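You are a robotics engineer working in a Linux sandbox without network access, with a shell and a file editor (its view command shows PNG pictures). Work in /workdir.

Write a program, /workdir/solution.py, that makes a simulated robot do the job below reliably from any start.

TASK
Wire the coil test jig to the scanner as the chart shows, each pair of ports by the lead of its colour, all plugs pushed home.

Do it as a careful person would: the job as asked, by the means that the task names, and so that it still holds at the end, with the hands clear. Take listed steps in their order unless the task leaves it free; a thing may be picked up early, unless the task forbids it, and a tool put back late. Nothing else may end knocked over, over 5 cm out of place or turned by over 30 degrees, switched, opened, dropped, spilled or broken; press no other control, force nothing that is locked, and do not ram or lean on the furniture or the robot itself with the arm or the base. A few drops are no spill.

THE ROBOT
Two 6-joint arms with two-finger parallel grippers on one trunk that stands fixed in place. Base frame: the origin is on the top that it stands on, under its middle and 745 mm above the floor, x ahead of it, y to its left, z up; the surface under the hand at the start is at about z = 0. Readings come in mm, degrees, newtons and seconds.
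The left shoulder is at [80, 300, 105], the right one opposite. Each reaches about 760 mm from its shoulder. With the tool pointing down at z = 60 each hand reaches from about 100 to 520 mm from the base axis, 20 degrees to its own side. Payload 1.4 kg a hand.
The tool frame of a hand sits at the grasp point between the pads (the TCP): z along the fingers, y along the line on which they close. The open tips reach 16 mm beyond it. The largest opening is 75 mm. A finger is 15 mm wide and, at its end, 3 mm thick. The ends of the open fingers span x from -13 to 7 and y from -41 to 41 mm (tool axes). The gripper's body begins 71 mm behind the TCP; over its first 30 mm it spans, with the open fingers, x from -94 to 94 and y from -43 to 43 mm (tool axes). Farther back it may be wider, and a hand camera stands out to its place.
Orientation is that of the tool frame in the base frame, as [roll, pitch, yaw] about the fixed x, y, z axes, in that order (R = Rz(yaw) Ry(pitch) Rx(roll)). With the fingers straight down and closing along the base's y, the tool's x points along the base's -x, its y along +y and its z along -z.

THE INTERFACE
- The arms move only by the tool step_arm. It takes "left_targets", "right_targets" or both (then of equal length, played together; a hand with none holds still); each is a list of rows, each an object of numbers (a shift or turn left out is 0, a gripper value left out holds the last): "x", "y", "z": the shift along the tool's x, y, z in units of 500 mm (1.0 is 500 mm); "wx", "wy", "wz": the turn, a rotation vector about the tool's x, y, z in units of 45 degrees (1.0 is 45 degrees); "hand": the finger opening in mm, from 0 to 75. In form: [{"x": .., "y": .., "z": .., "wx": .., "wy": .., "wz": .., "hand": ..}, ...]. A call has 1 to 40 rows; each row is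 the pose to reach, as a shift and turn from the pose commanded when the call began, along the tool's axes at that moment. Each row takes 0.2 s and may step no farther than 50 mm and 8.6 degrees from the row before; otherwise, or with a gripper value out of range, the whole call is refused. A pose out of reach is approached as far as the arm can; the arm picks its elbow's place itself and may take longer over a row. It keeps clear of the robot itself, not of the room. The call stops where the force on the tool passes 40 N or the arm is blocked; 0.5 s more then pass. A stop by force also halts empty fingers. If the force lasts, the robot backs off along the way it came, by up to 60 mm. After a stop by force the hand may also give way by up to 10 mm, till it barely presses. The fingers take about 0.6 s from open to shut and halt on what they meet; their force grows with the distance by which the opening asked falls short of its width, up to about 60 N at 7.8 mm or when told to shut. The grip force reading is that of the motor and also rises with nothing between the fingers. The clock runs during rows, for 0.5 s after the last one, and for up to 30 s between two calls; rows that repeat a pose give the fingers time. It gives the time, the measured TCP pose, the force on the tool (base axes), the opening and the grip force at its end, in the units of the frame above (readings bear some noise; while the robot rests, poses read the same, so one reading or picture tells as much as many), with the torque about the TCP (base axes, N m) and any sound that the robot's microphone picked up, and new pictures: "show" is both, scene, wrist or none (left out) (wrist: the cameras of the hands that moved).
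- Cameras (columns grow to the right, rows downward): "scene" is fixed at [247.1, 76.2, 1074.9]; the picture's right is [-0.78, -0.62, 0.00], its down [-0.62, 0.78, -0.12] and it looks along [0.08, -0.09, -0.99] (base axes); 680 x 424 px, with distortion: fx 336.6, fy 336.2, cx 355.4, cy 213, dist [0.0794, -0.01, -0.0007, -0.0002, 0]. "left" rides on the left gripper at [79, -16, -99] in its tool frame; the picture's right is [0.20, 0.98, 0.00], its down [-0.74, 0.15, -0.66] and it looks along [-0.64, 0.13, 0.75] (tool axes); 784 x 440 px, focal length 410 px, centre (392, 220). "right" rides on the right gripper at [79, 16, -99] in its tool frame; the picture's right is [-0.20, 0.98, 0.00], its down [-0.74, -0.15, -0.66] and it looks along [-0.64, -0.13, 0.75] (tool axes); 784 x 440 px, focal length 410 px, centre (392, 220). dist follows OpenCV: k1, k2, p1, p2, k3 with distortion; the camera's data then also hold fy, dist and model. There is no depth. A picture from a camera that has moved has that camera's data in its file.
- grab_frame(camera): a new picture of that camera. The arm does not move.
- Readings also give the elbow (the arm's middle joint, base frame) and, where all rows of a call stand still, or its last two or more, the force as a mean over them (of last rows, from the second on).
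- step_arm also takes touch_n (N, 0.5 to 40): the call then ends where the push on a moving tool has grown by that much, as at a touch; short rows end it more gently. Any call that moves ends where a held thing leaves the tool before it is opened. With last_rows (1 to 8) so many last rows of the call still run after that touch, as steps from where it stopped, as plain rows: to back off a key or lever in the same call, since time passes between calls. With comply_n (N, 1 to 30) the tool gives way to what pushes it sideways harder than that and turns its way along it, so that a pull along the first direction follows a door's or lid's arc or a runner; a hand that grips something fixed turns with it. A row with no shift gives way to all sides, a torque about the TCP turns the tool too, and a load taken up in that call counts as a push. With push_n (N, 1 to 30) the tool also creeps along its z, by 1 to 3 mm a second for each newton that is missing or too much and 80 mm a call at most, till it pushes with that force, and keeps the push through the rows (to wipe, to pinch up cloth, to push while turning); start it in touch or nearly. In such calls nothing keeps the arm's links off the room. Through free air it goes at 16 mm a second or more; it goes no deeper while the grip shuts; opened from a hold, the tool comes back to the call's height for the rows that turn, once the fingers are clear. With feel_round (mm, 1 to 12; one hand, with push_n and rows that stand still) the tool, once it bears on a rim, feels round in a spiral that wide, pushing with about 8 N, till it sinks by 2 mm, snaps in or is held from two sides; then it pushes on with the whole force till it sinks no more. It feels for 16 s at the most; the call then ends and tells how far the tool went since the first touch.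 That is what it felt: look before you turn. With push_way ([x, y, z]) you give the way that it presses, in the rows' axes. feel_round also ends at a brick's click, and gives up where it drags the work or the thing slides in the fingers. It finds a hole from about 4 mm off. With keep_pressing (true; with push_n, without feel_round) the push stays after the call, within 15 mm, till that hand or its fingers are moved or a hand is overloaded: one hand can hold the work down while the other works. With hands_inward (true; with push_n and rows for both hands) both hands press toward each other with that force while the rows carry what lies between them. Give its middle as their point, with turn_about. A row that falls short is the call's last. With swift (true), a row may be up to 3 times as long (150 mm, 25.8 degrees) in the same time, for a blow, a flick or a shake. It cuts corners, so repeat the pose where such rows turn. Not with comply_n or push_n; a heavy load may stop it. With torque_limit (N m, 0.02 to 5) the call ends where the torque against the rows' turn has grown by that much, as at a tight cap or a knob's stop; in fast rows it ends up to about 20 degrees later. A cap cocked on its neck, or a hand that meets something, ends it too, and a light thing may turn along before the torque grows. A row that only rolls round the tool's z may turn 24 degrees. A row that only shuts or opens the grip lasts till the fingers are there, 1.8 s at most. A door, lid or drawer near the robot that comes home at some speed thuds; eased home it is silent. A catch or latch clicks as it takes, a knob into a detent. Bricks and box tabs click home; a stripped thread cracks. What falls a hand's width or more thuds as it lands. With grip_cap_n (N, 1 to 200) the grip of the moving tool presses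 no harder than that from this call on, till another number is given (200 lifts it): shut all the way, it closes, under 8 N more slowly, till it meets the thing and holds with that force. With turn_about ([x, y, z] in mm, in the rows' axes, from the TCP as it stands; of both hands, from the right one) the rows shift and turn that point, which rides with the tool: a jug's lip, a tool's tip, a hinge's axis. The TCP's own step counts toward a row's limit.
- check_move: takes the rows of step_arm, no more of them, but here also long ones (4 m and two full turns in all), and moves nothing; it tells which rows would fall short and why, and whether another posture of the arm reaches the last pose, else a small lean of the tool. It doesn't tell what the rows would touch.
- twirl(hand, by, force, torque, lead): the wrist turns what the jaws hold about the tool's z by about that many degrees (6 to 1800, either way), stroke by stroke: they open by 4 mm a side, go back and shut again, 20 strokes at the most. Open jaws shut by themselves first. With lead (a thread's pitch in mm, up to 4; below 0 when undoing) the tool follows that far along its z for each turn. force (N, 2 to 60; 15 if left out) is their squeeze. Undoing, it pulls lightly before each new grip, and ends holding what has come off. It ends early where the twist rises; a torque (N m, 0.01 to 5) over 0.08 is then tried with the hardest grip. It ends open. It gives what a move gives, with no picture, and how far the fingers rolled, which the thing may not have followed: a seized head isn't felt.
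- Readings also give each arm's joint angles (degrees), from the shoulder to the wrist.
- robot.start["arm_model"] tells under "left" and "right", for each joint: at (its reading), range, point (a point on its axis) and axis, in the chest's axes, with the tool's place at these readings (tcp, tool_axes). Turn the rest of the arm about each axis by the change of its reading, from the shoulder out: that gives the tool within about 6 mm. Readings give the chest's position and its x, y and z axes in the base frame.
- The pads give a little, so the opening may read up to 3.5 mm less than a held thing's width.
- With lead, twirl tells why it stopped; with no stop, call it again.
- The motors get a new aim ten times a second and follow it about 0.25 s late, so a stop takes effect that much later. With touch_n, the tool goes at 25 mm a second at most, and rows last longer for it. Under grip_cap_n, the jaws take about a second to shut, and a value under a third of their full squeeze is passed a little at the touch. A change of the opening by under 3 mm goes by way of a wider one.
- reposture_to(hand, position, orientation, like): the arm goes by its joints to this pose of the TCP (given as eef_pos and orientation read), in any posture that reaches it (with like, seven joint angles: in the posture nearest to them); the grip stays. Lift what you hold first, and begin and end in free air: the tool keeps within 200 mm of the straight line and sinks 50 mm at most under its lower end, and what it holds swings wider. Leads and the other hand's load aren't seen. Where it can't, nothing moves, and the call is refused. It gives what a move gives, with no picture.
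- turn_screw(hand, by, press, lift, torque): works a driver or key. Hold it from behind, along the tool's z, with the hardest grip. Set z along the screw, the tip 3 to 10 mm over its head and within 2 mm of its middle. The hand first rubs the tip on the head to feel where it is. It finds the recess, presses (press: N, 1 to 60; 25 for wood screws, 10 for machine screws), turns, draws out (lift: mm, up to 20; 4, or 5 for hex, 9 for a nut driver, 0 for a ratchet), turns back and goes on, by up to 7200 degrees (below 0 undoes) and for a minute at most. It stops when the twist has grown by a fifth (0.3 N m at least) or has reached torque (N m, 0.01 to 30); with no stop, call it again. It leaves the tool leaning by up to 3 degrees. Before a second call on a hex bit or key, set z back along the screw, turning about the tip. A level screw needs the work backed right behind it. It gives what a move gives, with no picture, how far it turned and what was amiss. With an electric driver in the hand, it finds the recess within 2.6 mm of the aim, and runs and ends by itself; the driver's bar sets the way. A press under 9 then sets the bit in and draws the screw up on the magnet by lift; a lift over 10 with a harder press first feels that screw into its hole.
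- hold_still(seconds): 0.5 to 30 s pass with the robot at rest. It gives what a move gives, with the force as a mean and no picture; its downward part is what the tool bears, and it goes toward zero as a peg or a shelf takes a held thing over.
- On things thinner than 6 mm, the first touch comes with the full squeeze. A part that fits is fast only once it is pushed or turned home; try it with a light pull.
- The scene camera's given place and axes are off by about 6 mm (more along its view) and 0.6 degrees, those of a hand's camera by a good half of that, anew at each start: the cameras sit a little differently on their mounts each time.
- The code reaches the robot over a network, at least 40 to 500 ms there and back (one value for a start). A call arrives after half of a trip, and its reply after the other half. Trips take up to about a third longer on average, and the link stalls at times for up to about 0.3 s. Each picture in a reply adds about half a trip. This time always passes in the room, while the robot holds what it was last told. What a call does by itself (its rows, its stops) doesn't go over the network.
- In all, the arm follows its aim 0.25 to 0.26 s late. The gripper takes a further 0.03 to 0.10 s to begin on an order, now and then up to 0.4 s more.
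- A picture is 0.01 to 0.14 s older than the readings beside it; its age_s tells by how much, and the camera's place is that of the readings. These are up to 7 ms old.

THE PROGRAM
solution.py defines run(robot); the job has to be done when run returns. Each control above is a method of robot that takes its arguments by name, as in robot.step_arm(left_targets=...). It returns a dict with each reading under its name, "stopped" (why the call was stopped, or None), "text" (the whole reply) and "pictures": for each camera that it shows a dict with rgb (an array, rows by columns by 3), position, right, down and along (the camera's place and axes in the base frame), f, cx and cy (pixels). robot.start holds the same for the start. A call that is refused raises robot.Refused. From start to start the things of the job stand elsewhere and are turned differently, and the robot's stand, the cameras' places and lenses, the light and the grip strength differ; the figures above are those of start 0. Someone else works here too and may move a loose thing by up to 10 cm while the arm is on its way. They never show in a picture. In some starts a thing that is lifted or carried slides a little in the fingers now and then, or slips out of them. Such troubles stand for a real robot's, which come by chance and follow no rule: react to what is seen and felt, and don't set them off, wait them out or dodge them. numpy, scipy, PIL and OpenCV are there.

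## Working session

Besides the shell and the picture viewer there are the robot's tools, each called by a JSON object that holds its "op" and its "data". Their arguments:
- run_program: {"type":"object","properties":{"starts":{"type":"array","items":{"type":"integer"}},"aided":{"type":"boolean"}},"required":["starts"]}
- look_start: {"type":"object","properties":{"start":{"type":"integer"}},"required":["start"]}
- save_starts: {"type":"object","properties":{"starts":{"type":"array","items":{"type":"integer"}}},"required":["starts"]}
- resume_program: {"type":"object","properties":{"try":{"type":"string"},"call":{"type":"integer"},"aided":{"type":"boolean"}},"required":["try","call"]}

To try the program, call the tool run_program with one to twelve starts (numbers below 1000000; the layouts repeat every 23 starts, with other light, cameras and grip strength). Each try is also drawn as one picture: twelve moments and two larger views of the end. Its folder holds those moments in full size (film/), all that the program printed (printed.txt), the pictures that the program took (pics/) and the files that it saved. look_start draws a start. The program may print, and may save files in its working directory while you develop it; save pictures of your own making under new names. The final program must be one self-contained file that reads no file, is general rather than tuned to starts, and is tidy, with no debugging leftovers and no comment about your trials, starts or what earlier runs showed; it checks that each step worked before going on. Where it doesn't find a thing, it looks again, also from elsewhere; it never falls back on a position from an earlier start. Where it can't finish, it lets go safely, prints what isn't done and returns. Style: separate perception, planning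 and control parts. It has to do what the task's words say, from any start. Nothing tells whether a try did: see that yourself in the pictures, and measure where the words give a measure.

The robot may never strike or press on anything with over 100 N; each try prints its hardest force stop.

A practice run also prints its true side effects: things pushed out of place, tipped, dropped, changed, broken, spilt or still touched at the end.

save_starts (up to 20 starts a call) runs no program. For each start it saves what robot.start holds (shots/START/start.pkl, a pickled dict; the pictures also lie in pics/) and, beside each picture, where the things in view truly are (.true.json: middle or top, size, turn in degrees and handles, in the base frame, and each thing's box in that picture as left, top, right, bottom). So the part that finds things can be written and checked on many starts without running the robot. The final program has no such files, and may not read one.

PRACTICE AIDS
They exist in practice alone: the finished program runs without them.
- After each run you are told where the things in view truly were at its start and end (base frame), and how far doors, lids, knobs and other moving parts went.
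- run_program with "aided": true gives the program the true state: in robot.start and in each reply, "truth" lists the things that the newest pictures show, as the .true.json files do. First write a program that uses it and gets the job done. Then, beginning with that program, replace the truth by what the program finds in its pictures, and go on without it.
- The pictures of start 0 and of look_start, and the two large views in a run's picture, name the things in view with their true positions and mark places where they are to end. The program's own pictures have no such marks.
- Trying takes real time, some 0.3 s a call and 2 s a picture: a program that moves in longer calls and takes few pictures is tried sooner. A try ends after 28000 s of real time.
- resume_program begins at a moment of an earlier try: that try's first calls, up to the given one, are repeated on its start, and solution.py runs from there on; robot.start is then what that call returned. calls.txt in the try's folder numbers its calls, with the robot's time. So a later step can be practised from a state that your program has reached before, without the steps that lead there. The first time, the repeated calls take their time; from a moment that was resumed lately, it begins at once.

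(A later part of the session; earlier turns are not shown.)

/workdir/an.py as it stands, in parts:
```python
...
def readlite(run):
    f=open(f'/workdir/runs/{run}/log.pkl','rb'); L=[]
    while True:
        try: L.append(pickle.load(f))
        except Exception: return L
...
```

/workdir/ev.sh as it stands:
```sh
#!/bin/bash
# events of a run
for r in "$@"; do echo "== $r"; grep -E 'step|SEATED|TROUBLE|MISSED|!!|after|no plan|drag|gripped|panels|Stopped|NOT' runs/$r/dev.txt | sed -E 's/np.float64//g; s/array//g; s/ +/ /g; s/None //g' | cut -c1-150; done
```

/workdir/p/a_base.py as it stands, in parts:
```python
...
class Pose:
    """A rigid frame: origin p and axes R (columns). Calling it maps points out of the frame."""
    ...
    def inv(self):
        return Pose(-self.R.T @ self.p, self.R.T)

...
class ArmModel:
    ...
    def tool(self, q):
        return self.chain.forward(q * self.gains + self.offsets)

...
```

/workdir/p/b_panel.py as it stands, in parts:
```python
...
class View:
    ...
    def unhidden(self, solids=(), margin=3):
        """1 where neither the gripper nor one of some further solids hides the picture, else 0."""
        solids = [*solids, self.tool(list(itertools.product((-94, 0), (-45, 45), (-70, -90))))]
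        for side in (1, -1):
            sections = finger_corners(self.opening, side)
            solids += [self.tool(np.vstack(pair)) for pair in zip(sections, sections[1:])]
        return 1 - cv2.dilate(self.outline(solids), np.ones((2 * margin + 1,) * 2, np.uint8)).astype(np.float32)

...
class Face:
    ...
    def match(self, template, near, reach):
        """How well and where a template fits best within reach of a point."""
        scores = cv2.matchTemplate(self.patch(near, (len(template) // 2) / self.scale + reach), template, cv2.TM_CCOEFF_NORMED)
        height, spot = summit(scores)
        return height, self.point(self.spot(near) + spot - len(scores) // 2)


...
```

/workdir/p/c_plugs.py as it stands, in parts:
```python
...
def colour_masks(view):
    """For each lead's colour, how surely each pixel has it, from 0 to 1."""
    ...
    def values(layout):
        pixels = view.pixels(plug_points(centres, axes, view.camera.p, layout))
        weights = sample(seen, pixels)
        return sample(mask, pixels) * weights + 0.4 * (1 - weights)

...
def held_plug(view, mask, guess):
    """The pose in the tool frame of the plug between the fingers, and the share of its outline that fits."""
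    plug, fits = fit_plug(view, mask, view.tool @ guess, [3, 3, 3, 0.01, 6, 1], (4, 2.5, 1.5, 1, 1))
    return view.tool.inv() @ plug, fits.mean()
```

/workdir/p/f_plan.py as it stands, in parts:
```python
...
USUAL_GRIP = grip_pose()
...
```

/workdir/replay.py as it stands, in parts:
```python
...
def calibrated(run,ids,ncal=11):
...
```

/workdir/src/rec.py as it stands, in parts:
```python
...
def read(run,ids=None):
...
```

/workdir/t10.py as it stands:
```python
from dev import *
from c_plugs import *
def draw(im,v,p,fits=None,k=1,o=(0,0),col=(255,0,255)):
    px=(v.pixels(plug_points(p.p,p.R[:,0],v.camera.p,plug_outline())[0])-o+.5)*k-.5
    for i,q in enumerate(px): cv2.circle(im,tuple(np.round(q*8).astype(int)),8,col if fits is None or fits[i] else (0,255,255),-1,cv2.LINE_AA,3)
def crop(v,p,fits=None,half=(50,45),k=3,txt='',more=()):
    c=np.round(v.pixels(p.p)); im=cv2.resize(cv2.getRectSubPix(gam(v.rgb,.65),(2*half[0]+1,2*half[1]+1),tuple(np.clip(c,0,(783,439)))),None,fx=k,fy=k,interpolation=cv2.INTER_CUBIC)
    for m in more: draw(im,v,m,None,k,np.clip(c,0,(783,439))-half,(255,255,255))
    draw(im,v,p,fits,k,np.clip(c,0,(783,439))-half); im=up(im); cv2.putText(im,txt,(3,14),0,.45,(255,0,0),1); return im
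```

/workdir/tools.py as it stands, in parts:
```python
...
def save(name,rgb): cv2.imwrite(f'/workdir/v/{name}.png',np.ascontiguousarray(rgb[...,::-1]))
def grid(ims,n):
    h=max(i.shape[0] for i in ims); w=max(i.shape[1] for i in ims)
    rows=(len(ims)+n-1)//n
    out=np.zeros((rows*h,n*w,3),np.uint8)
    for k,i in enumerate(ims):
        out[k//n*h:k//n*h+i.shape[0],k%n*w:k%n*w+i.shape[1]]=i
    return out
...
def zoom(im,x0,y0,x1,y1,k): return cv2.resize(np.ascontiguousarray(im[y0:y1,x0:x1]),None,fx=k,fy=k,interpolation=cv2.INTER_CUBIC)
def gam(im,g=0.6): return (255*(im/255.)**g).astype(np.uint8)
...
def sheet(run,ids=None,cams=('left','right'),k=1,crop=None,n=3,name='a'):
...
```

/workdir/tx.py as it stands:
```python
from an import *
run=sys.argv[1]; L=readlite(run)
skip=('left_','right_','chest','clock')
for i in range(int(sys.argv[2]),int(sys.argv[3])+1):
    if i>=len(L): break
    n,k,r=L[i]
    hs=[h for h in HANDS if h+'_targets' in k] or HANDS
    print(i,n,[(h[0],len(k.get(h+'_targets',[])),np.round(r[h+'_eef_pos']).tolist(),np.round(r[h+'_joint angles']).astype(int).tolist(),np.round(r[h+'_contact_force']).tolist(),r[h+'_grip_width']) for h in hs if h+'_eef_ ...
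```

View /workdir/runs/018_start0/film.png

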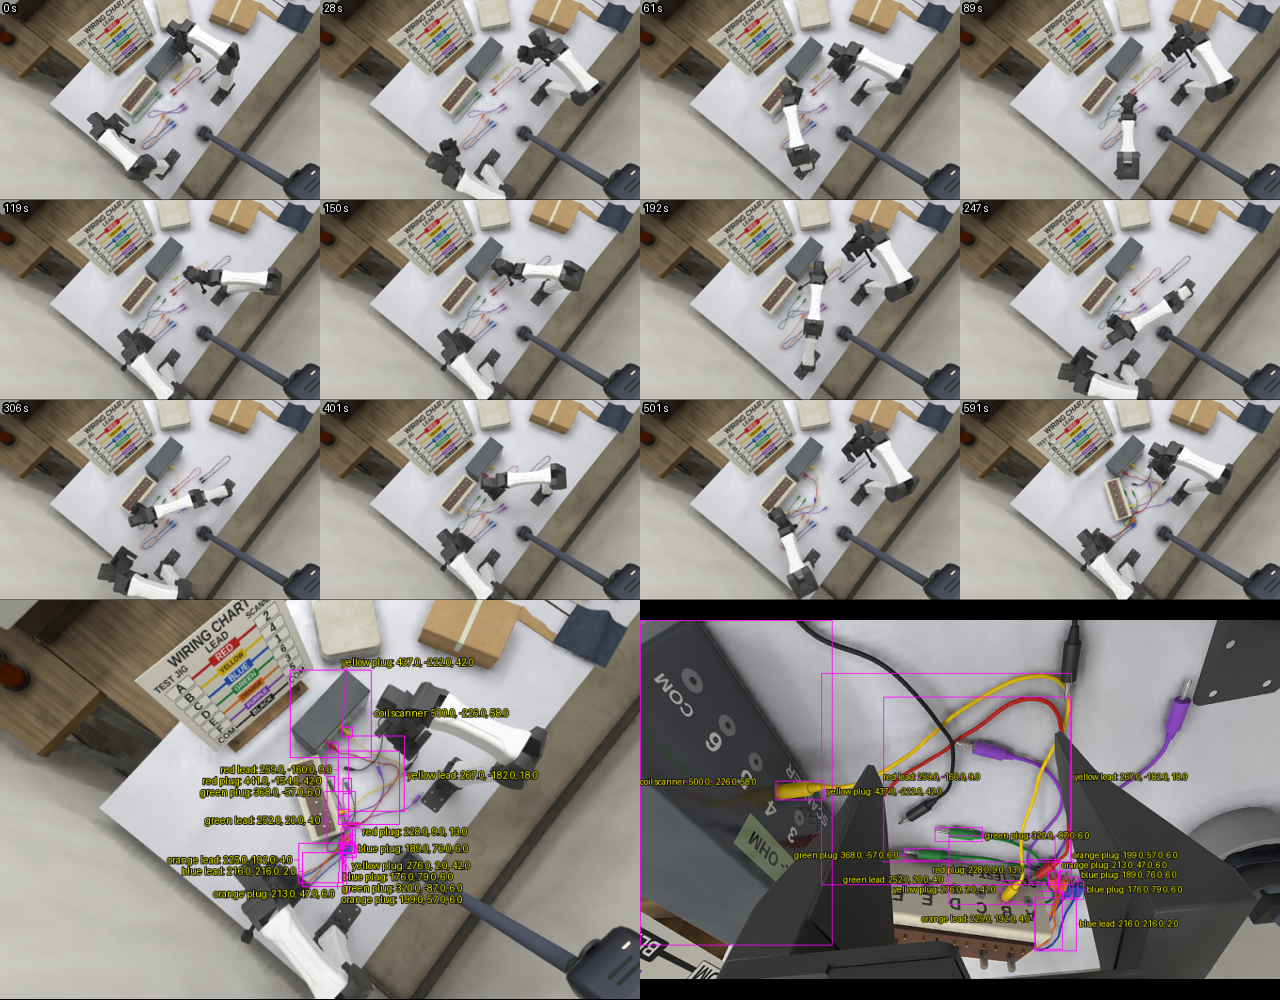

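```bash
cd /workdir; cat an.py | head -40; cat tr.py; cat src/rec.py
```

```text
from dev import *
import pickle
def readlite(run):
    f=open(f'/workdir/runs/{run}/log.pkl','rb'); L=[]
    while True:
        try: L.append(pickle.load(f))
        except Exception: return L
def moves(run):
    L=readlite(run); st=L[0][2]; out=[]
    ch={h:Chain(st['arm_model'][h],np.array(st['chest position'])) for h in HANDS}
    cmd={h:rpose(st,h) for h in HANDS}
    Q=lambda r,h: ch[h].inverse(rpose(r,h),np.array(r[h+'_joint angles'])[ch[h].used])
    last=st
    for i,(n,k,r) in enumerate(L):
        if n=='reposture_to': cmd[k['hand']]=Pose(k['position'],Rotation.from_euler('xyz',k['orientation'],degrees=True).as_matrix())
        if n=='step_arm':
            for h in HANDS:
                rows=k.get(h+'_targets')
                if rows:
                    P=[cmd[h]@Pose(np.array([w['x'],w['y'],w['z']])*500,turn(np.array([w['wx'],w['wy'],w['wz']])*45)) for w in rows]
                    q0,q1=Q(last,h),Q(r,h)
                    if q0 is not None and q1 is not None:
                        aims=[ch[h].inverse(p,q1) for p in P[-5:]]
                        if all(a is not None for a in aims): out.append(dict(i=i,h=h,n=len(rows),q0=q0,q1=q1,aims=aims,z=r[h+'_eef_pos'][2],x=r[h+'_eef_pos'][0],w=r[h+'_grip_width'],F=r[h+'_contact_force']))
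                    cmd[h]=P[-1]
        if 'left_eef_pos' in r: last=r
    return out
if __name__=='__main__':
    np.set_printoptions(precision=2,floatmode='fixed',sign=' ')
    run,a,b=sys.argv[1],int(sys.argv[2]),int(sys.argv[3])
    for m in moves(run):
        if a<=m['i']<=b and m['n']>=4:
            A=m['aims']; print(m['i'],m['h'][0],'%2d'%m['n'],'aim-q0',A[-2]-m['q0'] if m['n']<6 else '','moved',m['q1']-m['q0'] if m['n']<6 else np.sign(A[-2]-A[-1]),'aim-q1',A[-2]-m['q1'],'neutral-q1',A[-1]-m['q1'])
from an import *
import re
run=sys.argv[1]; pat=sys.argv[2]; L=readlite(run); last=None
a,b=(int(sys.argv[3]),int(sys.argv[4])) if len(sys.argv)>3 else (0,9999)
for i,(n,k,r) in enumerate(L):
    if r.get('pictures') and a<=i<=b:
        T=[(t['name'],t.get('centre'),t.get('yaw_deg',t.get('turn'))) for t in r.get('truth',[]) if re.search(pat,t['name'])]
        if T and T!=last: print(i,T); last=T
import pickle, numpy as np
np.set_printoptions(suppress=True,linewidth=200)
class Rec:
    """Development only: records every call and reply."""
    def __init__(s,robot):
        s._r=robot; s.start=robot.start; s.Refused=robot.Refused; s.f=open('log.pkl','wb'); s.n=0; s.put('start',{},robot.start)
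    def put(s,name,k,o):
        import cv2
        o=dict(o)
        if o.get('pictures'): o['pictures']={c:{**p,'rgb':cv2.imencode('.png',p['rgb'])[1]} for c,p in o['pictures'].items()}
        pickle.dump((name,k,o),s.f); s.f.flush(); s.n+=1
    def __getattr__(s,name):
        def call(**k):
            o=getattr(s._r,name)(**k); s.put(name,k,o); return o
        return call
def read(run,ids=None):
    import cv2
    f=open(f'/workdir/runs/{run}/log.pkl','rb'); L=[]
    while True:
        try: n,k,o=pickle.load(f)
        except Exception: return L
        if ids is not None and len(L) and len(L) not in ids: o['pictures']=None
        for p in (o.get('pictures') or {}).values(): p['rgb']=cv2.imdecode(p['rgb'],-1)
        L.append((n,k,o))
```

```bash
cd /workdir; cat > u1.py <<'E'
from an import *
import re
for run in sys.argv[1:]:
    L=readlite(run); lines=open(f'runs/{run}/dev.txt').read().split('\n'); colour=None; cur=None
    def flush(res):
        global cur
        if cur and cur['p']:
            i=cur['i']; r=L[i][2]; h={'l':'left','r':'right'}[cur['h']]
            T=[t for t in r.get('truth',[]) if t['name']==colour+' plug' and t['centre'][2]>25]
            T=sorted(T,key=lambda t:np.linalg.norm(np.array(t['centre'])-r[h+'_eef_pos']))[:1]
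            S=[t['yaw'] for t in r.get('truth',[]) if 'scanner' in t['name']]
            j=cur['p'][-1][0]; k=cur['p'][0][0]
            print(run[4:],i,cur['h'],colour,box,[(t['yaw'],t['tilt']) for t in T],S,res,'depth/F',' '.join('%.0f/%.0f'%(d,-F) for _,d,F in cur['p'][4:]), 'dT',(np.array(L[j][2][h+'_torque'])-L[k][2][h+'_torque']).round(2))
        cur=None
    for l in lines:
        m=re.match(r'\s*[\d.]+ #(\d+) (\w) (\w+)(.*)',l)
        if not m: continue
        i,h,kind,rest=int(m[1]),m[2],m[3],m[4]
        if kind=='step': colour=rest.split()[1]; box='jig' if 'jig' in rest else 'scanner'
        if kind=='line': cur=dict(i=i,h=h,p=[])
        if kind=='push' and cur:
            v=re.findall(r'\[([^\]]*)\]',rest); cur['p'].append((i,float(v[0].split()[0]),float(v[1].split()[0])))
            if 'snap' in rest: flush('SNAP')
        if kind in('MISSED','TROUBLE'): flush('JAM' if 'True' in rest or 'blocked' in rest else 'miss')
E
python u1.py 017_start0 017_start12 017_start2 017_start21 018_start0 018_start12 018_start2 018_start21
```

```text
Traceback (most recent call last):
  File "/workdir/u1.py", line 4, in <module>
    L=readlite(run); lines=open(f'runs/{run}/dev.txt').read().split('\n'); colour=None; cur=None
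                           ~~~~^^^^^^^^^^^^^^^^^^^^^^^
FileNotFoundError: [Errno 2] No such file or directory: 'runs/017_start0/dev.txt'
```

```bash
cd /workdir; sed -i "s#lines=open(f'runs/{run}/dev.txt')#lines=open(f'runs/{run}/'+('dev.txt' if run>'018' else 'printed.txt'))#" u1.py; python u1.py 017_start0 017_start12 017_start2 017_start21 018_start0 018_start12 018_start2 018_start21
```

```text
(no output)
```

```bash
cd /workdir; python - <<'E'
import re
l=' 128.5 #38 r push -2 0 [-2.1 -1. -1.3] F [-2.4 -1.7 -1.1] 10.7 '
print(open('runs/018_start0/dev.txt').read().split('\n')[60])
E
sed -i 's/(\\w) (\\w+)(.\*)/(\\w) +(\\w+)(.*)/' u1.py; python u1.py 017_start0 017_start12 017_start2 017_start21 018_start0 018_start12 018_start2 018_start21
```

```text
  160.7 #69 r   push 19 8 [13.7 -0.5  1.6] F [-16.6  -0.9   3.9] 10.7 
start0 35 r red scanner [(-76.0, 92)] [-90.0] SNAP depth/F 8/6 10/8 11/11 12/12 13/15 17/14 dT [-0.02  0.07 -0.08]
start12 42 r red scanner [(-73.0, 92)] [-90.0] SNAP depth/F 4/5 6/6 10/7 11/8 11/9 12/9 13/11 14/13 16/14 16/15 20/17 dT [ 0.08  0.09 -0.02]
start12 119 r black scanner [] [-90.0] SNAP depth/F 6/7 9/6 11/7 12/9 14/12 14/14 18/12 dT [-0.01  0.14 -0.04]
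start2 24 r yellow scanner [(-52.0, 93)] [-90.0] SNAP depth/F 9/7 11/8 12/10 14/12 14/14 17/13 19/15 dT [0.04 0.05 0.01]
start2 52 r yellow jig [(-92.0, 91)] [-90.0] miss depth/F  dT [0. 0. 0.]
start2 58 r yellow jig [(-95.0, 93)] [-90.0] miss depth/F  dT [0. 0. 0.]
start2 64 r yellow jig [(-98.0, 94)] [-90.0] miss depth/F  dT [0. 0. 0.]
start2 70 r yellow jig [(-97.0, 93)] [-90.0] miss depth/F  dT [0. 0. 0.]
start2 76 r yellow jig [(-108.0, 100)] [-90.0] miss depth/F  dT [0. 0. 0.]
start2 82 r yellow jig [(-101.0, 90)] [-90.0] miss depth/F  dT [0. 0. 0.]
start2 88 r yellow jig [(-114.0, 73)] [-90.0] miss depth/F  dT [0. 0. 0.]
start21 27 l purple jig [] [-90.0] miss depth/F 2/8 dT [ 0.02 -0.07  0.04]
start21 37 l purple jig [] [-90.0] miss depth/F 2/8 dT [ 0.01 -0.07  0.02]
start21 47 l purple jig [] [-90.0] miss depth/F 2/8 dT [-0.08 -0.09  0.03]
start21 57 l purple jig [] [-90.0] SNAP depth/F 6/5 8/8 8/6 13/8 14/10 16/11 16/13 18/14 22/15 dT [-0.06  0.08  0.03]
start21 88 r red scanner [(21.0, 92)] [-90.0] SNAP depth/F 8/6 10/10 11/10 12/12 13/14 14/14 18/14 dT [-0.02  0.19 -0.01]
start0 37 r yellow scanner [(168.0, 95)] [-90.0] JAM depth/F 4/6 5/9 10/7 11/12 11/15 12/16 13/18 13/16 14/18 14/20 15/19 15/22 16/21 dT [ 0.02  0.27 -0.06]
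start0 58 r yellow scanner [(161.0, 93)] [-90.0] SNAP depth/F 5/7 6/7 9/8 10/11 11/12 12/16 14/17 16/14 17/15 dT [-0.03  0.11 -0.03]
start0 101 r yellow jig [(-39.0, 89)] [-90.0] miss depth/F 1/6 1/8 dT [-0.01  0.01  0.05]
start0 111 r yellow jig [(127.0, 91)] [-90.0] miss depth/F 2/6 2/6 3/9 dT [ 0.02 -0.05 -0.03]
start0 122 r yellow jig [(75.0, 89)] [-90.0] miss depth/F 2/6 2/7 3/9 dT [-0.03  0.   -0.03]
start0 133 r yellow jig [(103.0, 91)] [-90.0] SNAP depth/F 3/4 6/5 8/8 9/9 15/9 16/12 17/11 17/10 19/17 23/15 dT [0.01 0.09 0.  ]
start0 162 r red scanner [(-45.0, 96)] [-90.0] JAM depth/F 3/5 5/8 6/11 10/10 11/9 11/13 12/16 12/16 13/15 14/16 14/19 15/18 16/20 16/21 dT [-0.02  0.3  -0.02]
start0 185 r red scanner [(-79.0, 91)] [-90.0] SNAP depth/F 4/5 5/8 9/7 11/9 12/12 13/13 16/13 18/12 dT [-0.01  0.14 -0.02]
start0 230 l red jig [(-80.0, 96)] [-90.0] JAM depth/F 4/8 5/9 7/11 9/11 10/12 11/14 11/17 12/17 13/18 13/20 14/19 14/21 15/21 dT [0.03 0.22 0.  ]
start0 267 r black scanner [] [-91.0] JAM depth/F 4/6 5/7 8/9 11/11 12/15 12/17 14/18 15/20 15/18 17/19 dT [-0.01  0.19 -0.04]
start12 36 r yellow scanner [(18.0, 92)] [-90.0] JAM depth/F 6/3 8/6 12/7 16/8 16/11 17/15 18/12 18/15 19/15 20/16 21/17 22/19 dT [-0.06  0.29  0.01]
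start12 56 r yellow scanner [(-62.0, 91)] [-90.0] miss depth/F 3/6 4/8 4/9 dT [ 0.01 -0.12 -0.03]
start12 66 r yellow scanner [(-78.0, 91)] [-90.0] miss depth/F 3/6 4/8 4/8 4/11 dT [ 0.09 -0.11 -0.07]
start12 77 r yellow scanner [(-89.0, 90)] [-90.0] SNAP depth/F 7/5 9/6 12/6 16/10 16/11 18/12 18/12 19/14 19/14 23/15 dT [ 0.06  0.05 -0.01]
start12 107 l yellow jig [(-7.0, 97)] [-90.0] JAM depth/F 3/8 3/14 6/13 8/14 8/14 9/21 10/19 10/24 11/24 12/23 12/24 12/26 13/26 13/27 dT [-0.01  0.2  -0.03]
start12 129 l yellow jig [(-35.0, 92)] [-90.0] SNAP depth/F 4/7 7/7 8/12 9/13 11/16 13/15 15/15 dT [0.   0.03 0.15]
start12 155 l purple jig [] [-90.0] JAM depth/F 5/6 6/8 7/11 11/10 11/8 12/14 12/16 13/19 14/17 14/19 15/20 15/21 16/23 16/23 dT [-0.07  0.28  0.02]
start12 177 l purple jig [] [-90.0] SNAP depth/F 5/6 6/7 9/6 12/8 13/13 14/14 15/16 16/17 18/15 20/16 dT [0.   0.29 0.01]
start12 214 l purple scanner [] [-93.0] miss depth/F  dT [0. 0. 0.]
start12 220 l purple scanner [] [-93.0] miss depth/F  dT [0. 0. 0.]
start12 225 l purple scanner [] [-93.0] miss depth/F  dT [0. 0. 0.]
start12 230 l purple scanner [] [-93.0] miss depth/F  dT [0. 0. 0.]
start12 235 l purple scanner [] [-93.0] miss depth/F  dT [0. 0. 0.]
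start12 240 l purple scanner [] [-93.0] miss depth/F  dT [0. 0. 0.]
start12 245 l purple scanner [] [-93.0] miss depth/F  dT [0. 0. 0.]
start12 250 l purple scanner [] [-93.0] JAM depth/F 4/3 8/6 9/8 9/11 9/13 10/15 10/14 11/17 11/17 12/19 12/19 12/21 dT [0.02 0.19 0.  ]
start12 271 l purple scanner [] [-93.0] JAM depth/F 7/4 8/7 8/9 8/8 8/12 9/12 10/13 10/13 10/16 11/18 11/18 12/20 12/22 dT [-0.02  0.25 -0.01]
start2 23 r yellow scanner [(31.0, 98)] [-90.0] miss depth/F -2/10 dT [ 0.05 -0.24 -0.04]
start2 32 r yellow scanner [(40.0, 96)] [-90.0] JAM depth/F 0/11 3/8 5/12 8/11 10/13 10/17 10/18 11/20 11/19 12/20 13/22 14/22 14/23 15/24 dT [ 0.01  0.31 -0.03]
start2 54 r yellow scanner [(61.0, 93)] [-90.0] SNAP depth/F 4/7 7/6 9/10 10/12 12/15 12/16 15/15 17/14 dT [-0.03  0.15 -0.02]
start2 82 r yellow jig [(-85.0, 89)] [-90.0] miss depth/F 0/5 0/7 dT [ 0.01  0.03 -0.03]
start2 92 r yellow jig [(-84.0, 89)] [-90.0] miss depth/F 2/4 4/6 5/6 6/9 dT [ 0.04 -0.04  0.06]
start2 103 r yellow jig [(-93.0, 91)] [-90.0] SNAP depth/F 4/5 5/6 6/7 10/4 11/7 12/9 13/9 14/12 15/14 16/16 17/16 21/15 dT [-0.12  0.09 -0.07]
start2 135 l green jig [(104.0, 92)] [-90.0] SNAP depth/F 6/3 8/6 14/8 15/10 16/11 18/14 21/14 dT [ 0.03  0.13 -0.03]
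start2 177 r green scanner [(-90.0, 93)] [-90.0] SNAP depth/F 5/7 6/6 9/6 11/10 13/14 14/15 16/17 18/14 dT [ 0.06  0.24 -0.07]
start2 204 r red scanner [(25.0, 99)] [-90.0] miss depth/F 4/8 4/10 4/13 4/14 dT [ 0.05 -0.26 -0.04]
start2 216 r red scanner [(12.0, 99)] [-90.0] miss depth/F 4/7 4/9 4/13 5/13 dT [ 0.05 -0.22 -0.06]
start2 227 r red scanner [(3.0, 99)] [-90.0] miss depth/F  dT [ 0.05 -0.21  0.  ]
start2 235 r red scanner [(2.0, 98)] [-90.0] miss depth/F  dT [ 0.02 -0.17 -0.05]
start2 242 r red scanner [(-24.0, 99)] [-90.0] miss depth/F 7/4 7/7 7/10 7/12 dT [ 0.05 -0.13 -0.07]
start2 254 r red scanner [(1.0, 95)] [-90.0] miss depth/F 5/8 6/10 6/11 6/12 dT [ 0.01 -0.2   0.  ]
start2 266 r red scanner [(18.0, 92)] [-90.0] miss depth/F 4/7 5/8 5/11 5/12 dT [ 0.05 -0.18  0.02]
start2 278 r red scanner [(4.0, 98)] [-90.0] miss depth/F 6/7 6/8 6/10 7/12 dT [ 0.09 -0.14  0.06]
start2 290 r red scanner [(2.0, 99)] [-90.0] miss depth/F 6/5 6/10 6/12 6/12 dT [ 0.06 -0.17 -0.01]
start2 320 l purple jig [] [-91.0] miss depth/F 1/7 1/7 dT [-0.08 -0.1   0.06]
start2 329 l purple jig [] [-91.0] SNAP depth/F 6/6 7/7 10/6 12/9 14/10 15/12 16/14 16/15 19/16 dT [0.01 0.04 0.06]
start21 23 l purple jig [] [-90.0] SNAP depth/F 5/4 8/6 14/6 14/10 16/12 17/11 18/14 18/16 19/15 20/16 24/19 dT [-0.04  0.12  0.1 ]
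start21 56 r red scanner [(-51.0, 96)] [-90.0] JAM depth/F 4/6 5/9 6/9 9/10 10/12 11/14 11/16 12/16 13/18 14/19 14/18 15/20 15/21 16/21 dT [ 0.01  0.27 -0.03]
start21 78 r red scanner [(-83.0, 91)] [-89.0] SNAP depth/F 3/7 5/6 9/6 10/10 11/12 12/14 14/13 17/14 dT [-0.02  0.01 -0.04]
start21 121 l red jig [(-82.0, 92)] [-89.0] SNAP depth/F 4/7 6/8 10/7 11/13 12/14 13/16 14/18 15/19 17/14 dT [0.04 0.1  0.02]
start21 162 r purple scanner [] [-89.0] JAM depth/F 4/7 6/11 8/10 11/11 11/15 12/14 13/16 14/17 14/18 15/19 15/21 16/20 17/20 dT [ 0.03  0.34 -0.07]
start21 184 r purple scanner [] [-89.0] SNAP depth/F 6/6 8/6 11/10 12/14 15/12 17/15 dT [ 0.05 -0.1  -0.05]
start21 210 l orange jig [(-68.0, 93)] [-89.0] SNAP depth/F 5/5 6/7 7/9 10/7 12/8 12/11 13/12 14/14 15/15 16/14 16/17 17/18 18/19 22/20 dT [0.02 0.24 0.09]
```

```bash
cd /workdir; cat replay.py dev.py; cat > u2.py <<'E'
from tools import *
ims=[]
for run,i,c in [('018_start0',36,'right'),('018_start0',57,'right'),('018_start0',160,'right'),('018_start0',183,'right'),('018_start2',202,'right'),('018_start2',264,'right')]:
    L=read(run,[i]); o=L[i][2]; im=o['pictures'][c]['rgb'][::-1,::-1]
    T=[t['tilt'] for t in o['truth'] if 'plug' in t['name'] and t['centre'][2]>25]
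    z=zoom(gam(im,.7),290,150,490,370,2.6); cv2.putText(z,f'{run[4:]} {i} {T}',(5,20),0,.7,(255,0,255),2); ims.append(z)
save('a',grid(ims,3))
E
python u2.py
```

```text
"""calibrated views of a run"""
from t10 import *
from e_scene import *
import os,pickle
def calibrated(run,ids,ncal=11):
    f=f'/workdir/runs/{run}/cal.pkl'
    if not os.path.exists(f):
        V,M,L=views(run,range(1,ncal+1)); vs=[V[k] for k in sorted(V)]; P={}
        discover_panels(P,vs[4:]); calibrate(P,vs)
        for p in P.values(): p.first_sighting=None
        pickle.dump(({h:M[h].errors for h in HANDS},P),open(f,'wb'))
    e,P=pickle.load(open(f,'rb'))
    V,M,L=views(run,ids)
    for h in HANDS: M[h].set_errors(e[h])
    for v in V.values(): v.place()
    return V,M,P,L
import sys; sys.path[:0]=['/workdir/p','/workdir']
from tools import *
from a_base import *
import b_panel
np.set_printoptions(suppress=True,linewidth=220,precision=2)
SURV=[0,1,2,3,5,7,10,12,14,16,19,21]
def rpose(r,h): return Pose(r[h+'_eef_pos'],Rotation.from_euler('xyz',r[h+'_orientation'],degrees=True).as_matrix())
def views(run,ids=None,models=None):
    L=read(run,ids); st=L[0][2]; V={}
    if 'arm_model' not in st: st['arm_model']=load(int(run.split('start')[1])%23)['arm_model']
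    if models is None:
        models={}
        for h in HANDS:
            p=st['pictures'][h]; C=Pose(p['position'],Rotation.from_matrix(np.array([p['right'],p['down'],p['along']]).T).as_matrix())
            models[h]=ArmModel(Chain(st['arm_model'][h],np.array([0,0,105.])),rpose(st,h).inv()@C)
    for i,(n,k,r) in enumerate(L):
        if 'left_eef_pos' in r: last=r
        if ids is not None and i not in ids: continue
        for h,p in (r.get('pictures') or {}).items():
            if h in HANDS:
                m=models[h]; q=m.chain.inverse(rpose(last,h),np.array(last[h+'_joint angles'])[m.chain.used])
                V[i,h]=b_panel.View(p,m,q,last[h+'_grip_width'])
    return V,models,L
def up(im): return np.ascontiguousarray(im[::-1,::-1])
def survey(s,run=None,ids=None):
    import pickle
    e,P=pickle.load(open('/workdir/cal.pkl','rb'))[s]
    V,M,L=views(run or f'015_start{s}',ids)
    for h in HANDS: M[h].set_errors(e[h])
    for v in V.values(): v.place()
    return V,M,P
```

View /workdir/v/a.png

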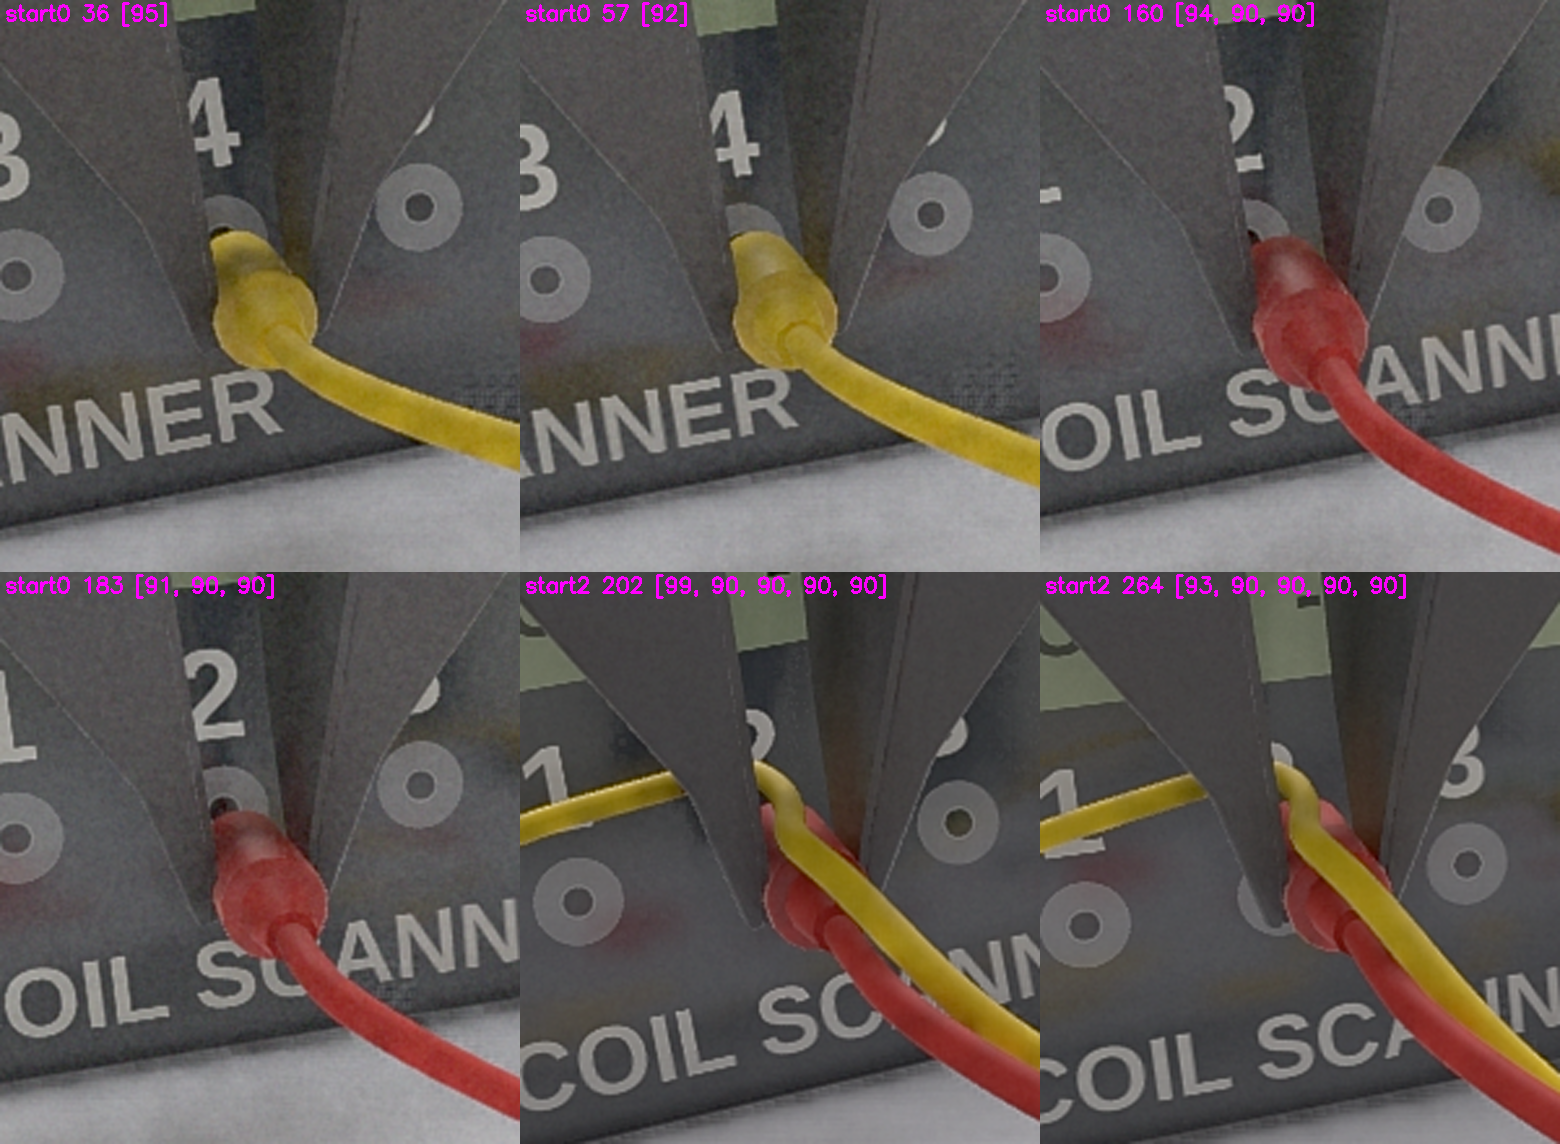

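```bash
cd /workdir; export OMP_NUM_THREADS=1; cat > u3.py <<'E'
from replay import *
from f_plan import *
import re
for run in sys.argv[1:]:
    lines=open(f'runs/{run}/dev.txt').read().split('\n'); items=[]; seq=0
    for l in lines:
        m=re.match(r'\s*[\d.]+ #(\d+) (\w) +(\w+)(.*)',l)
        if not m: continue
        i,h,kind,rest=int(m[1]),m[2],m[3],m[4]
        if kind=='step': colour=rest.split()[1]; seq+=1
        if kind in('held','line') and (not items or items[-1][0]!=i): items.append((i,{'l':'left','r':'right'}[h],colour,seq))
    V,M,P,L=calibrated(run,[i for i,*_ in items]); last=None; out=''
    for i,h,colour,seq in items:
        if (i,h) not in V: continue
        v=V[i,h]; T=sorted([t for t in L[i][2].get('truth',[]) if t['name']==colour+' plug' and t['centre'][2]>15],key=lambda t:np.linalg.norm(np.array(t['centre'])-v.tool.p))[:1]
        if not T or np.linalg.norm(np.array(T[0]['centre'])-v.tool.p)>40: continue
        if seq!=last: print(out); out=f'{run[4:]} {i} {h[0]} {colour}: '; held=USUAL_GRIP.inv()@Pose((-1.5,0,0)); last=seq; n=0
        n+=1
        if n>7: continue
        e,share=held_plug(v,colour_masks(v)[colour],held)
        if share>.33: held=e
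        pit=lambda R: np.degrees(np.arcsin(R[2,0]))
        tp=pit(v.tool.R@USUAL_GRIP.R.T)
        out+='| %.0f t%.0f e%.0f '%(tp,T[0]['tilt']-90-tp,pit(v.tool.R@e.R)-tp)
    print(out)
E
python u3.py 018_start0 018_start12 018_start2 018_start21
```

```text
start0 20 l green: | -3 t3 e6 
start0 32 r yellow: | 0 t-0 e-2 | -0 t1 e-1 | 0 t1 e-1 | 3 t0 e-1 | 4 t1 e-1 | 4 t1 e-1 | 1 t1 e-1 
start0 83 l yellow: | -21 t22 e6 
start0 95 r yellow: | -2 t2 e2 | -3 t3 e1 | -1 t3 e2 | -3 t3 e2 | -4 t3 e1 | -4 t3 e2 | -6 t3 e1 
start0 157 r red: | -3 t4 e2 | -2 t3 e2 | -2 t3 e2 | 0 t4 e2 | 2 t3 e1 | 2 t4 e2 | -1 t2 e-0 
start0 209 r red: | 0 t-0 e-2 
start0 225 l red: | -3 t3 e1 | -1 t3 e0 | -1 t3 e1 | 1 t3 e1 | 3 t3 e0 | 3 t3 e1 

start12 18 l green: | -22 t22 e11 
start12 30 r yellow: | -2 t2 e-1 | -1 t2 e-0 | -1 t2 e-0 | -2 t2 e0 | 0 t3 e1 | -0 t2 e1 | -0 t1 e1 
start12 102 l yellow: | -2 t1 e-1 | 0 t1 e-2 | 2 t1 e-3 | 4 t2 e-2 | 6 t1 e-2 | 6 t1 e-2 | 0 t1 e-2 

start2 18 r yellow: | -2 t2 e1 | -1 t3 e0 | -1 t3 e0 | 2 t3 e0 | 3 t4 e1 | 4 t4 e0 | 2 t4 e1 
start2 76 r yellow: | -2 t2 e1 | -2 t4 e1 | -2 t4 e1 | -4 t4 e1 | -4 t3 e1 | -6 t4 e1 | -3 t4 e1 
start2 131 l green: | -2 t3 e2 | -2 t2 e2 | 2 t2 e-0 | -1 t3 e1 | -1 t3 e2 
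start2 157 l green: | -4 t4 e1 
start2 173 r green: | -1 t1 e0 | -1 t2 e0 | -1 t2 e-0 | -0 t1 e-1 | 1 t2 e-1 
start2 199 r red: | -2 t2 e1 | 4 t4 e-2 | 4 t3 e1 | 6 t3 e1 | 5 t4 e1 | 5 t4 e1 | 4 t4 e2 

start21 51 r red: | -1 t1 e-1 | -1 t2 e0 | -1 t2 e0 | 1 t2 e0 | 2 t2 e-0 | 3 t3 e-1 | -0 t0 e-2 
start21 100 r red: | -4 t4 e2 
start21 116 l red: | -4 t-3 e-4 | 3 t-2 e-4 | 3 t-2 e-5 | 4 t-2 e-5 | 4 t-1 e-5 | 4 t-2 e-5 
start21 205 l orange: | -6 t6 e4 | -5 t5 e3 | -4 t6 e4 | -3 t6 e3 | -2 t5 e3 | -3 t6 e3 
```

```bash
cd /workdir; export OMP_NUM_THREADS=1; ./ev.sh 018_start2 018_start21 | grep -vE 'gripped|after|MISSED|drag' | cut -c1-110; cat > u4.py <<'E'
from replay import *
import re
def top(vs,k=1.6):
    out=np.zeros((int(400*k),int(900*k),3),np.float32); W=np.zeros(out.shape[:2],np.float32)+1e-6
    for v in vs:
        a=([520,450,3.],[0,-1/k,0],[-1/k,0,0],out.shape[1::-1])
        im=v.sheet(v.rgb,*a).astype(np.float32); m=v.sheet(v.unhidden(),*a)
        r,c=np.mgrid[:out.shape[0],:out.shape[1]]/k
        d=np.hypot(520-r-v.camera.p[0],450-c-v.camera.p[1]); w=m*np.exp(-d/15)*1e8
        out+=im*w[...,None]; W+=w
    return (out/W[...,None]).astype(np.uint8)
if __name__=='__main__':
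  ims=[]
  for run in sys.argv[1:]:
    ids=[int(m) for m in re.findall(r'#(\d+) \w loose',open(f'runs/{run}/dev.txt').read())]
    i=ids[-1]
    V,M,P,L=calibrated(run,[i]); ims.append(gam(top(V.values(),1.5),.8))
  save('a',grid(ims,1))
E
python u4.py 018_start2 018_start21
```

```text
== 018_start2
 40.5 #11 l panels [('scanner', ([ 434., -209., 42.]), (0.3)), ('jig', ([412., 74., 42.]), (0.8))] 18
 57.4 #13 r step right yellow [351.3 -78.2 6.1] 102.8 scanner 0.0
 123.9 #69 r SEATED yellow scanner
 134.7 #71 r step right yellow [307.9 -92.4 6.3] 102.2 jig 0.0
 202.2 #122 r SEATED yellow jig
 214.5 #124 l step left green [368.2 57.1 5.3] -92.6 jig 0.0
 252.6 #149 l SEATED green jig
 266.4 #151 l step left green [388.3 10.2 5.3] -44.2 (([ 360. , -100. , 6.2]), (0.0)) 0.0
 315.8 #167 r step right green [ 354.4 -106.4 5.6] -23.0 scanner 0.0
 351.7 #192 r SEATED green scanner
 362.1 #194 r step right red [269.1 -93.3 6. ] 102.8 scanner 0.0
 479.3 #300 r TROUBLE the plug does not go home
 503.1 #307 l step left purple [304.9 77.6 5.7] -92.9 jig 0.0
 558.8 #345 l SEATED purple jig
== 018_start21
 47.7 #11 l panels [('jig', ([444., 80., 42.]), (6.0)), ('scanner', ([ 441., -204., 42.]), (1.1))] 18
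 64.1 #13 l step left purple [388.7 20.1 6.1] -95.3 jig 0.0
 114.6 #41 l SEATED purple jig
 148.1 #46 r step right red [374.3 -80.3 5.9] 93.3 scanner 0.0
 216.1 #93 r SEATED red scanner
 227.7 #95 r step right red [345.5 -85.1 6. ] 90.7 (([360. , -40. , 6.2]), (-15.000000000000002)) 0.0
 286.9 #111 l step left red [368.2 -39. 5.9] 0.5 jig 0.0
 328.4 #137 l SEATED red jig
 348.9 #140 r step right purple [406.2 11.4 6.2] 179.3 (([ 320. , -100. , 6.2]), (-50.00000000000001)) -180.0
 394.4 #153 r step right purple [333.6 30.3 6. ] 52.8 scanner 0.0
 457.6 #197 r SEATED purple scanner
 474.7 #200 l step left orange [239.8 -23.8 6.2] -80.6 jig 0.0
 522.9 #231 l SEATED orange jig
```

View /workdir/v/a.png

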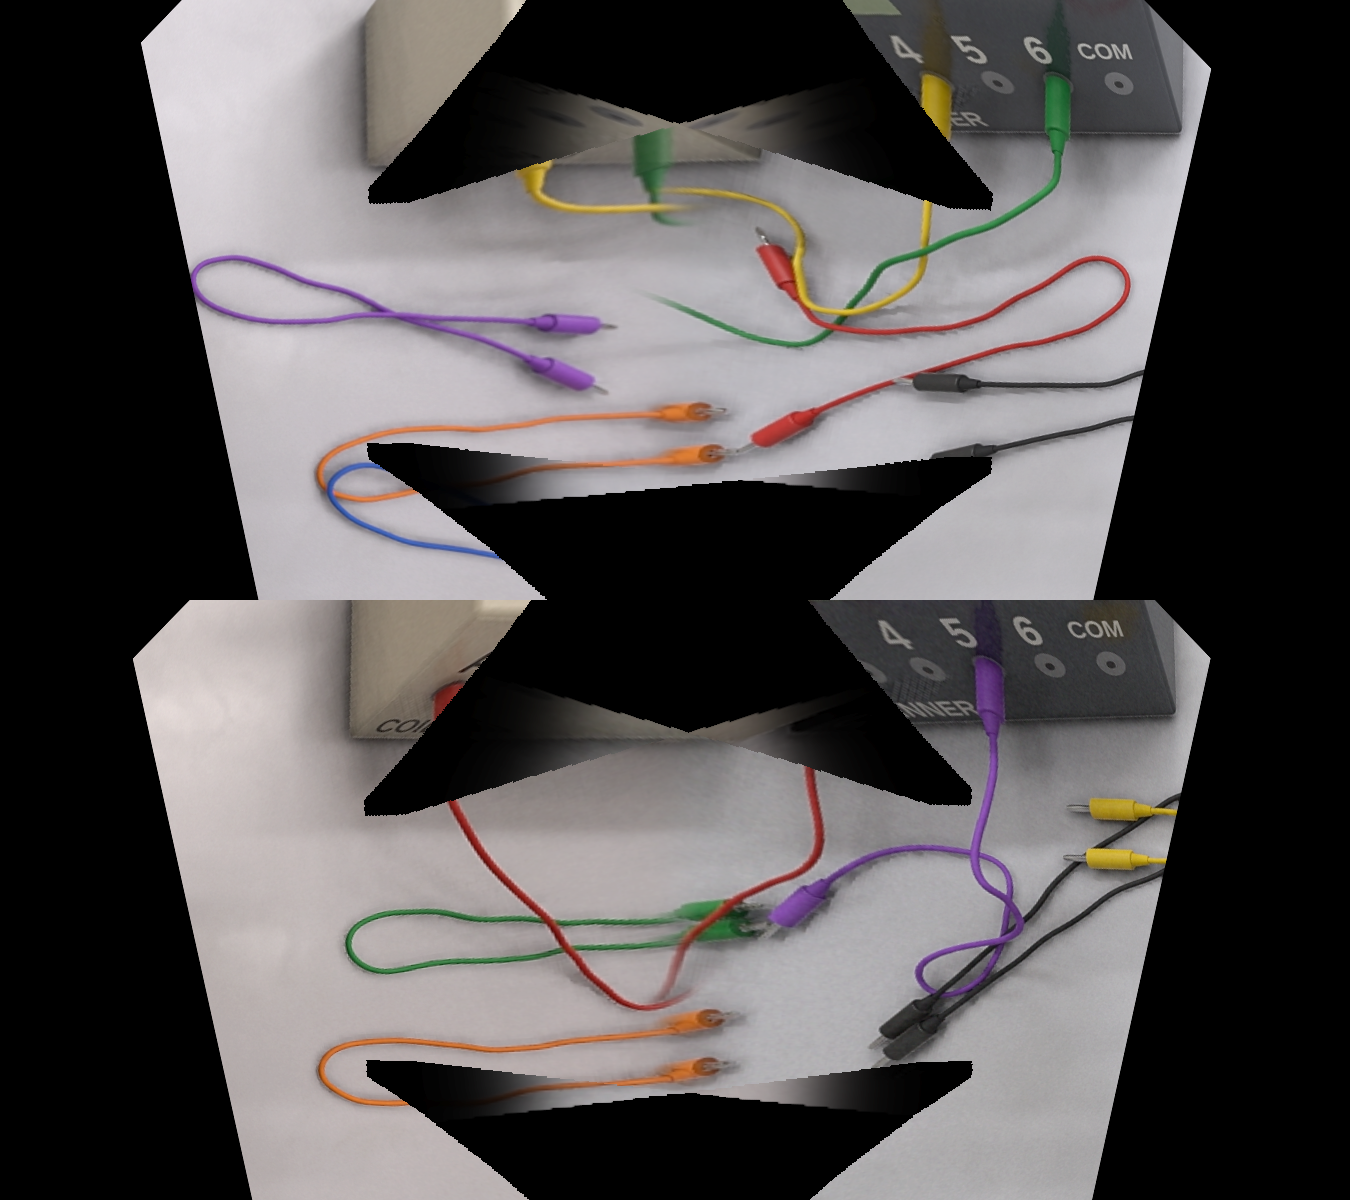

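```bash
cd /workdir; export OMP_NUM_THREADS=1; awk '/#20[0-9] /||/#21[0-9] /||/#22[0-5] /||/!!/' runs/018_start12/dev.txt | sed -E 's/ +/ /g' | cut -c1-120 | tail -32; python an.py 018_start12 211 214; python tx.py 018_start12 212 217 | cut -c1-330
```

```text
 360.6 #200 l inspect [([347.0, 249.0, 6.0], -67, 0.76)]
 360.6 #200 l step left purple [347.3 248.7 5.8] -67.0 scanner None 0.0
 364.4 #201 l track [ 2.6 1.4 -1.2] share 0.7 miss [-4.1 -0.9 26.8]
 366.0 #202 l track [ 1.5 3.8 -0.4] share 0.8 miss [-1.3 -3.3 13.5]
 367.6 #203 l track [0.8 3.9 1.6] share 0.8 miss [-2.2 -4.7 3.8]
 369.2 #204 l track [ 2.8 4. -0.8] share 0.9 miss [-2.4 -5. 11.8]
 370.7 #205 l track [ 2.1 -0.4 -0.9] share 0.8 miss [-2.1 0.7 12.2]
 372.3 #206 l track [0. 0.3 0.1] share 0.7 miss [-1.9 -2. 3.4]
 373.9 #207 l gripped 11.0
 375.7 #208 l held [-6.3 -1.4 -1.3] [-0. 5.1 -1.1] share 0.6 w 11.0
 389.0 #210 l held [ 6.5 0.5 -3.2] [-0. 1.6 -0.6] share 0.5 w 11.0
 389.0 #210 l panel [ 9.9 -15.2 1.3] [-0.9 -0.1 -2.5]
 393.1 #211 l held [ 1.4 -0.5 0.6] [ 0. -1.1 -0.9] share 0.6 w 11.0
 393.1 #211 l line 32 tip [-77.9 101.2 -34.1] found
 396.9 #212 l held [ 1.4 -1. 1.3] [ 0. -2.1 -1.7] share 0.5 w 11.0
 396.9 #212 l line 15 tip [-63.8 90.6 -33. ] found
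 400.5 #213 l line 5 tip [-55. 84.4 -32.1] found
 403.8 #214 l line 5 tip [-51.5 78.2 -28.8] found
 405.2 #215 l push -2 0 [-35.7 59.7 -14.7] F [-11.5 17.8 -3.9] 11.0 
 !! None [('left hand out of reach, approached as far as the arm can', 'row 2 (row 2: joint 4 at its end (1 is at the sh
 407.2 #217 l MISSED [0. 0.] False
 410.3 #218 l held [ 2.2 1.4 -0.3] [-0. -0.4 1.2] share 0.5 w 11.0
 410.3 #218 l line 15 tip [-29.1 42.2 -21.3] found
 412.6 #219 l line 5 tip [-26.2 42.2 -23.7] found
 415.0 #220 l line 5 tip [-26.3 41.4 -22.7] found
 416.2 #221 l push -2 0 [-26.1 43.4 -15.9] F [-6.2 12.3 -1.7] 11.0 
 417.3 #222 l MISSED [0. 0.] False
 419.6 #223 l held [ 0.7 -0.6 2.1] [ 0. -3. -0.9] share 0.4 w 11.0
 419.6 #223 l line 15 tip [-31.5 37.8 -21. ] found
 422.0 #224 l line 5 tip [-25.1 41.6 -17.6] found
 424.2 #225 l line 5 tip [-27.1 40.4 -18.4] found
211 l 16 aim-q0  moved [-1.00  1.00 -1.00 -1.00 -1.00 -1.00] aim-q1 [  1.09   0.92  -5.10 -20.75  -4.67   2.83] neutral-q1 [  1.49   0.10  -4.14 -19.60  -3.81   3.64]
212 l 15 aim-q0  moved [-1.00  1.00 -1.00 -1.00 -1.00  1.00] aim-q1 [  0.82   0.94  -4.30 -21.51  -4.11   3.23] neutral-q1 [  0.97   0.09  -3.27 -20.28  -3.19   2.41]
213 l 14 aim-q0  moved [-1.00  1.00 -1.00 -1.00 -1.00  1.00] aim-q1 [  0.83   0.92  -4.35 -20.19  -3.44   4.01] neutral-q1 [  0.97   0.06  -3.24 -18.89  -2.44   3.12]
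214 l 12 aim-q0  moved [ 1.00  1.00 -1.00 -1.00 -1.00  1.00] aim-q1 [  1.38   0.96  -3.36 -20.20  -2.87   3.96] neutral-q1 [  1.06   0.09  -2.17 -18.82  -1.79   3.00]
212 step_arm [('l', 15, [351.0, 38.0, 30.0], [55, 29, 0, 94, 50, 131, 44], [-9.0, 13.0, 2.0], 11.0)] None ["left joints allow a turn about the tool's z of: [170.0, -70.0]"]
213 step_arm [('l', 14, [360.0, 31.0, 32.0], [53, 32, 0, 89, 53, 129, 44], [-8.0, 12.0, 2.0], 11.0)] None ["left joints allow a turn about the tool's z of: [170.0, -70.0]"]
214 step_arm [('l', 12, [363.0, 25.0, 36.0], [53, 32, 0, 88, 53, 128, 45], [-6.0, 8.0, 3.0], 11.0)] None ["left joints allow a turn about the tool's z of: [170.0, -70.0]"]
215 step_arm [('l', 3, [383.0, -1.0, 60.0], [53, 61, 0, 33, 95, 128, 44], [-12.0, 18.0, -4.0], 11.0)] None ["left joints allow a turn about the tool's z of: [10.0, -70.0]"]
216 step_arm [('l', 2, [387.0, -4.0, 50.0], [53, 60, 0, 37, 90, 128, 43], [0.0, -0.0, -0.0], 11.0)] None ['left hand out of reach, approached as far as the arm can: row 2 (row 2: joint 4 at its end (1 is at the shoulder); short by 17.0 mm and 6.0 degrees)', "left joints allow a turn about the tool's z of: [0.0, -70.0]"]
217 reposture_to [('l', 0, [385.0, -1.0, 42.0], [53, 59, 0, 41, 88, 128, 43], [3.0, -6.0, 1.0], 11.0), ('r', 0, [268.0, -380.0, 159.0], [-24, -18, 0, 112, 68, 81, -22], [0.0, -0.0, -0.0], 74.5)] None []
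```

```bash
cd /workdir; export OMP_NUM_THREADS=1; python -c "
from tools import *
sheet('018_start12',[200,202,206,208,210,211,214,218,225],k=.62,n=3)"
```

```text
(no output)
```

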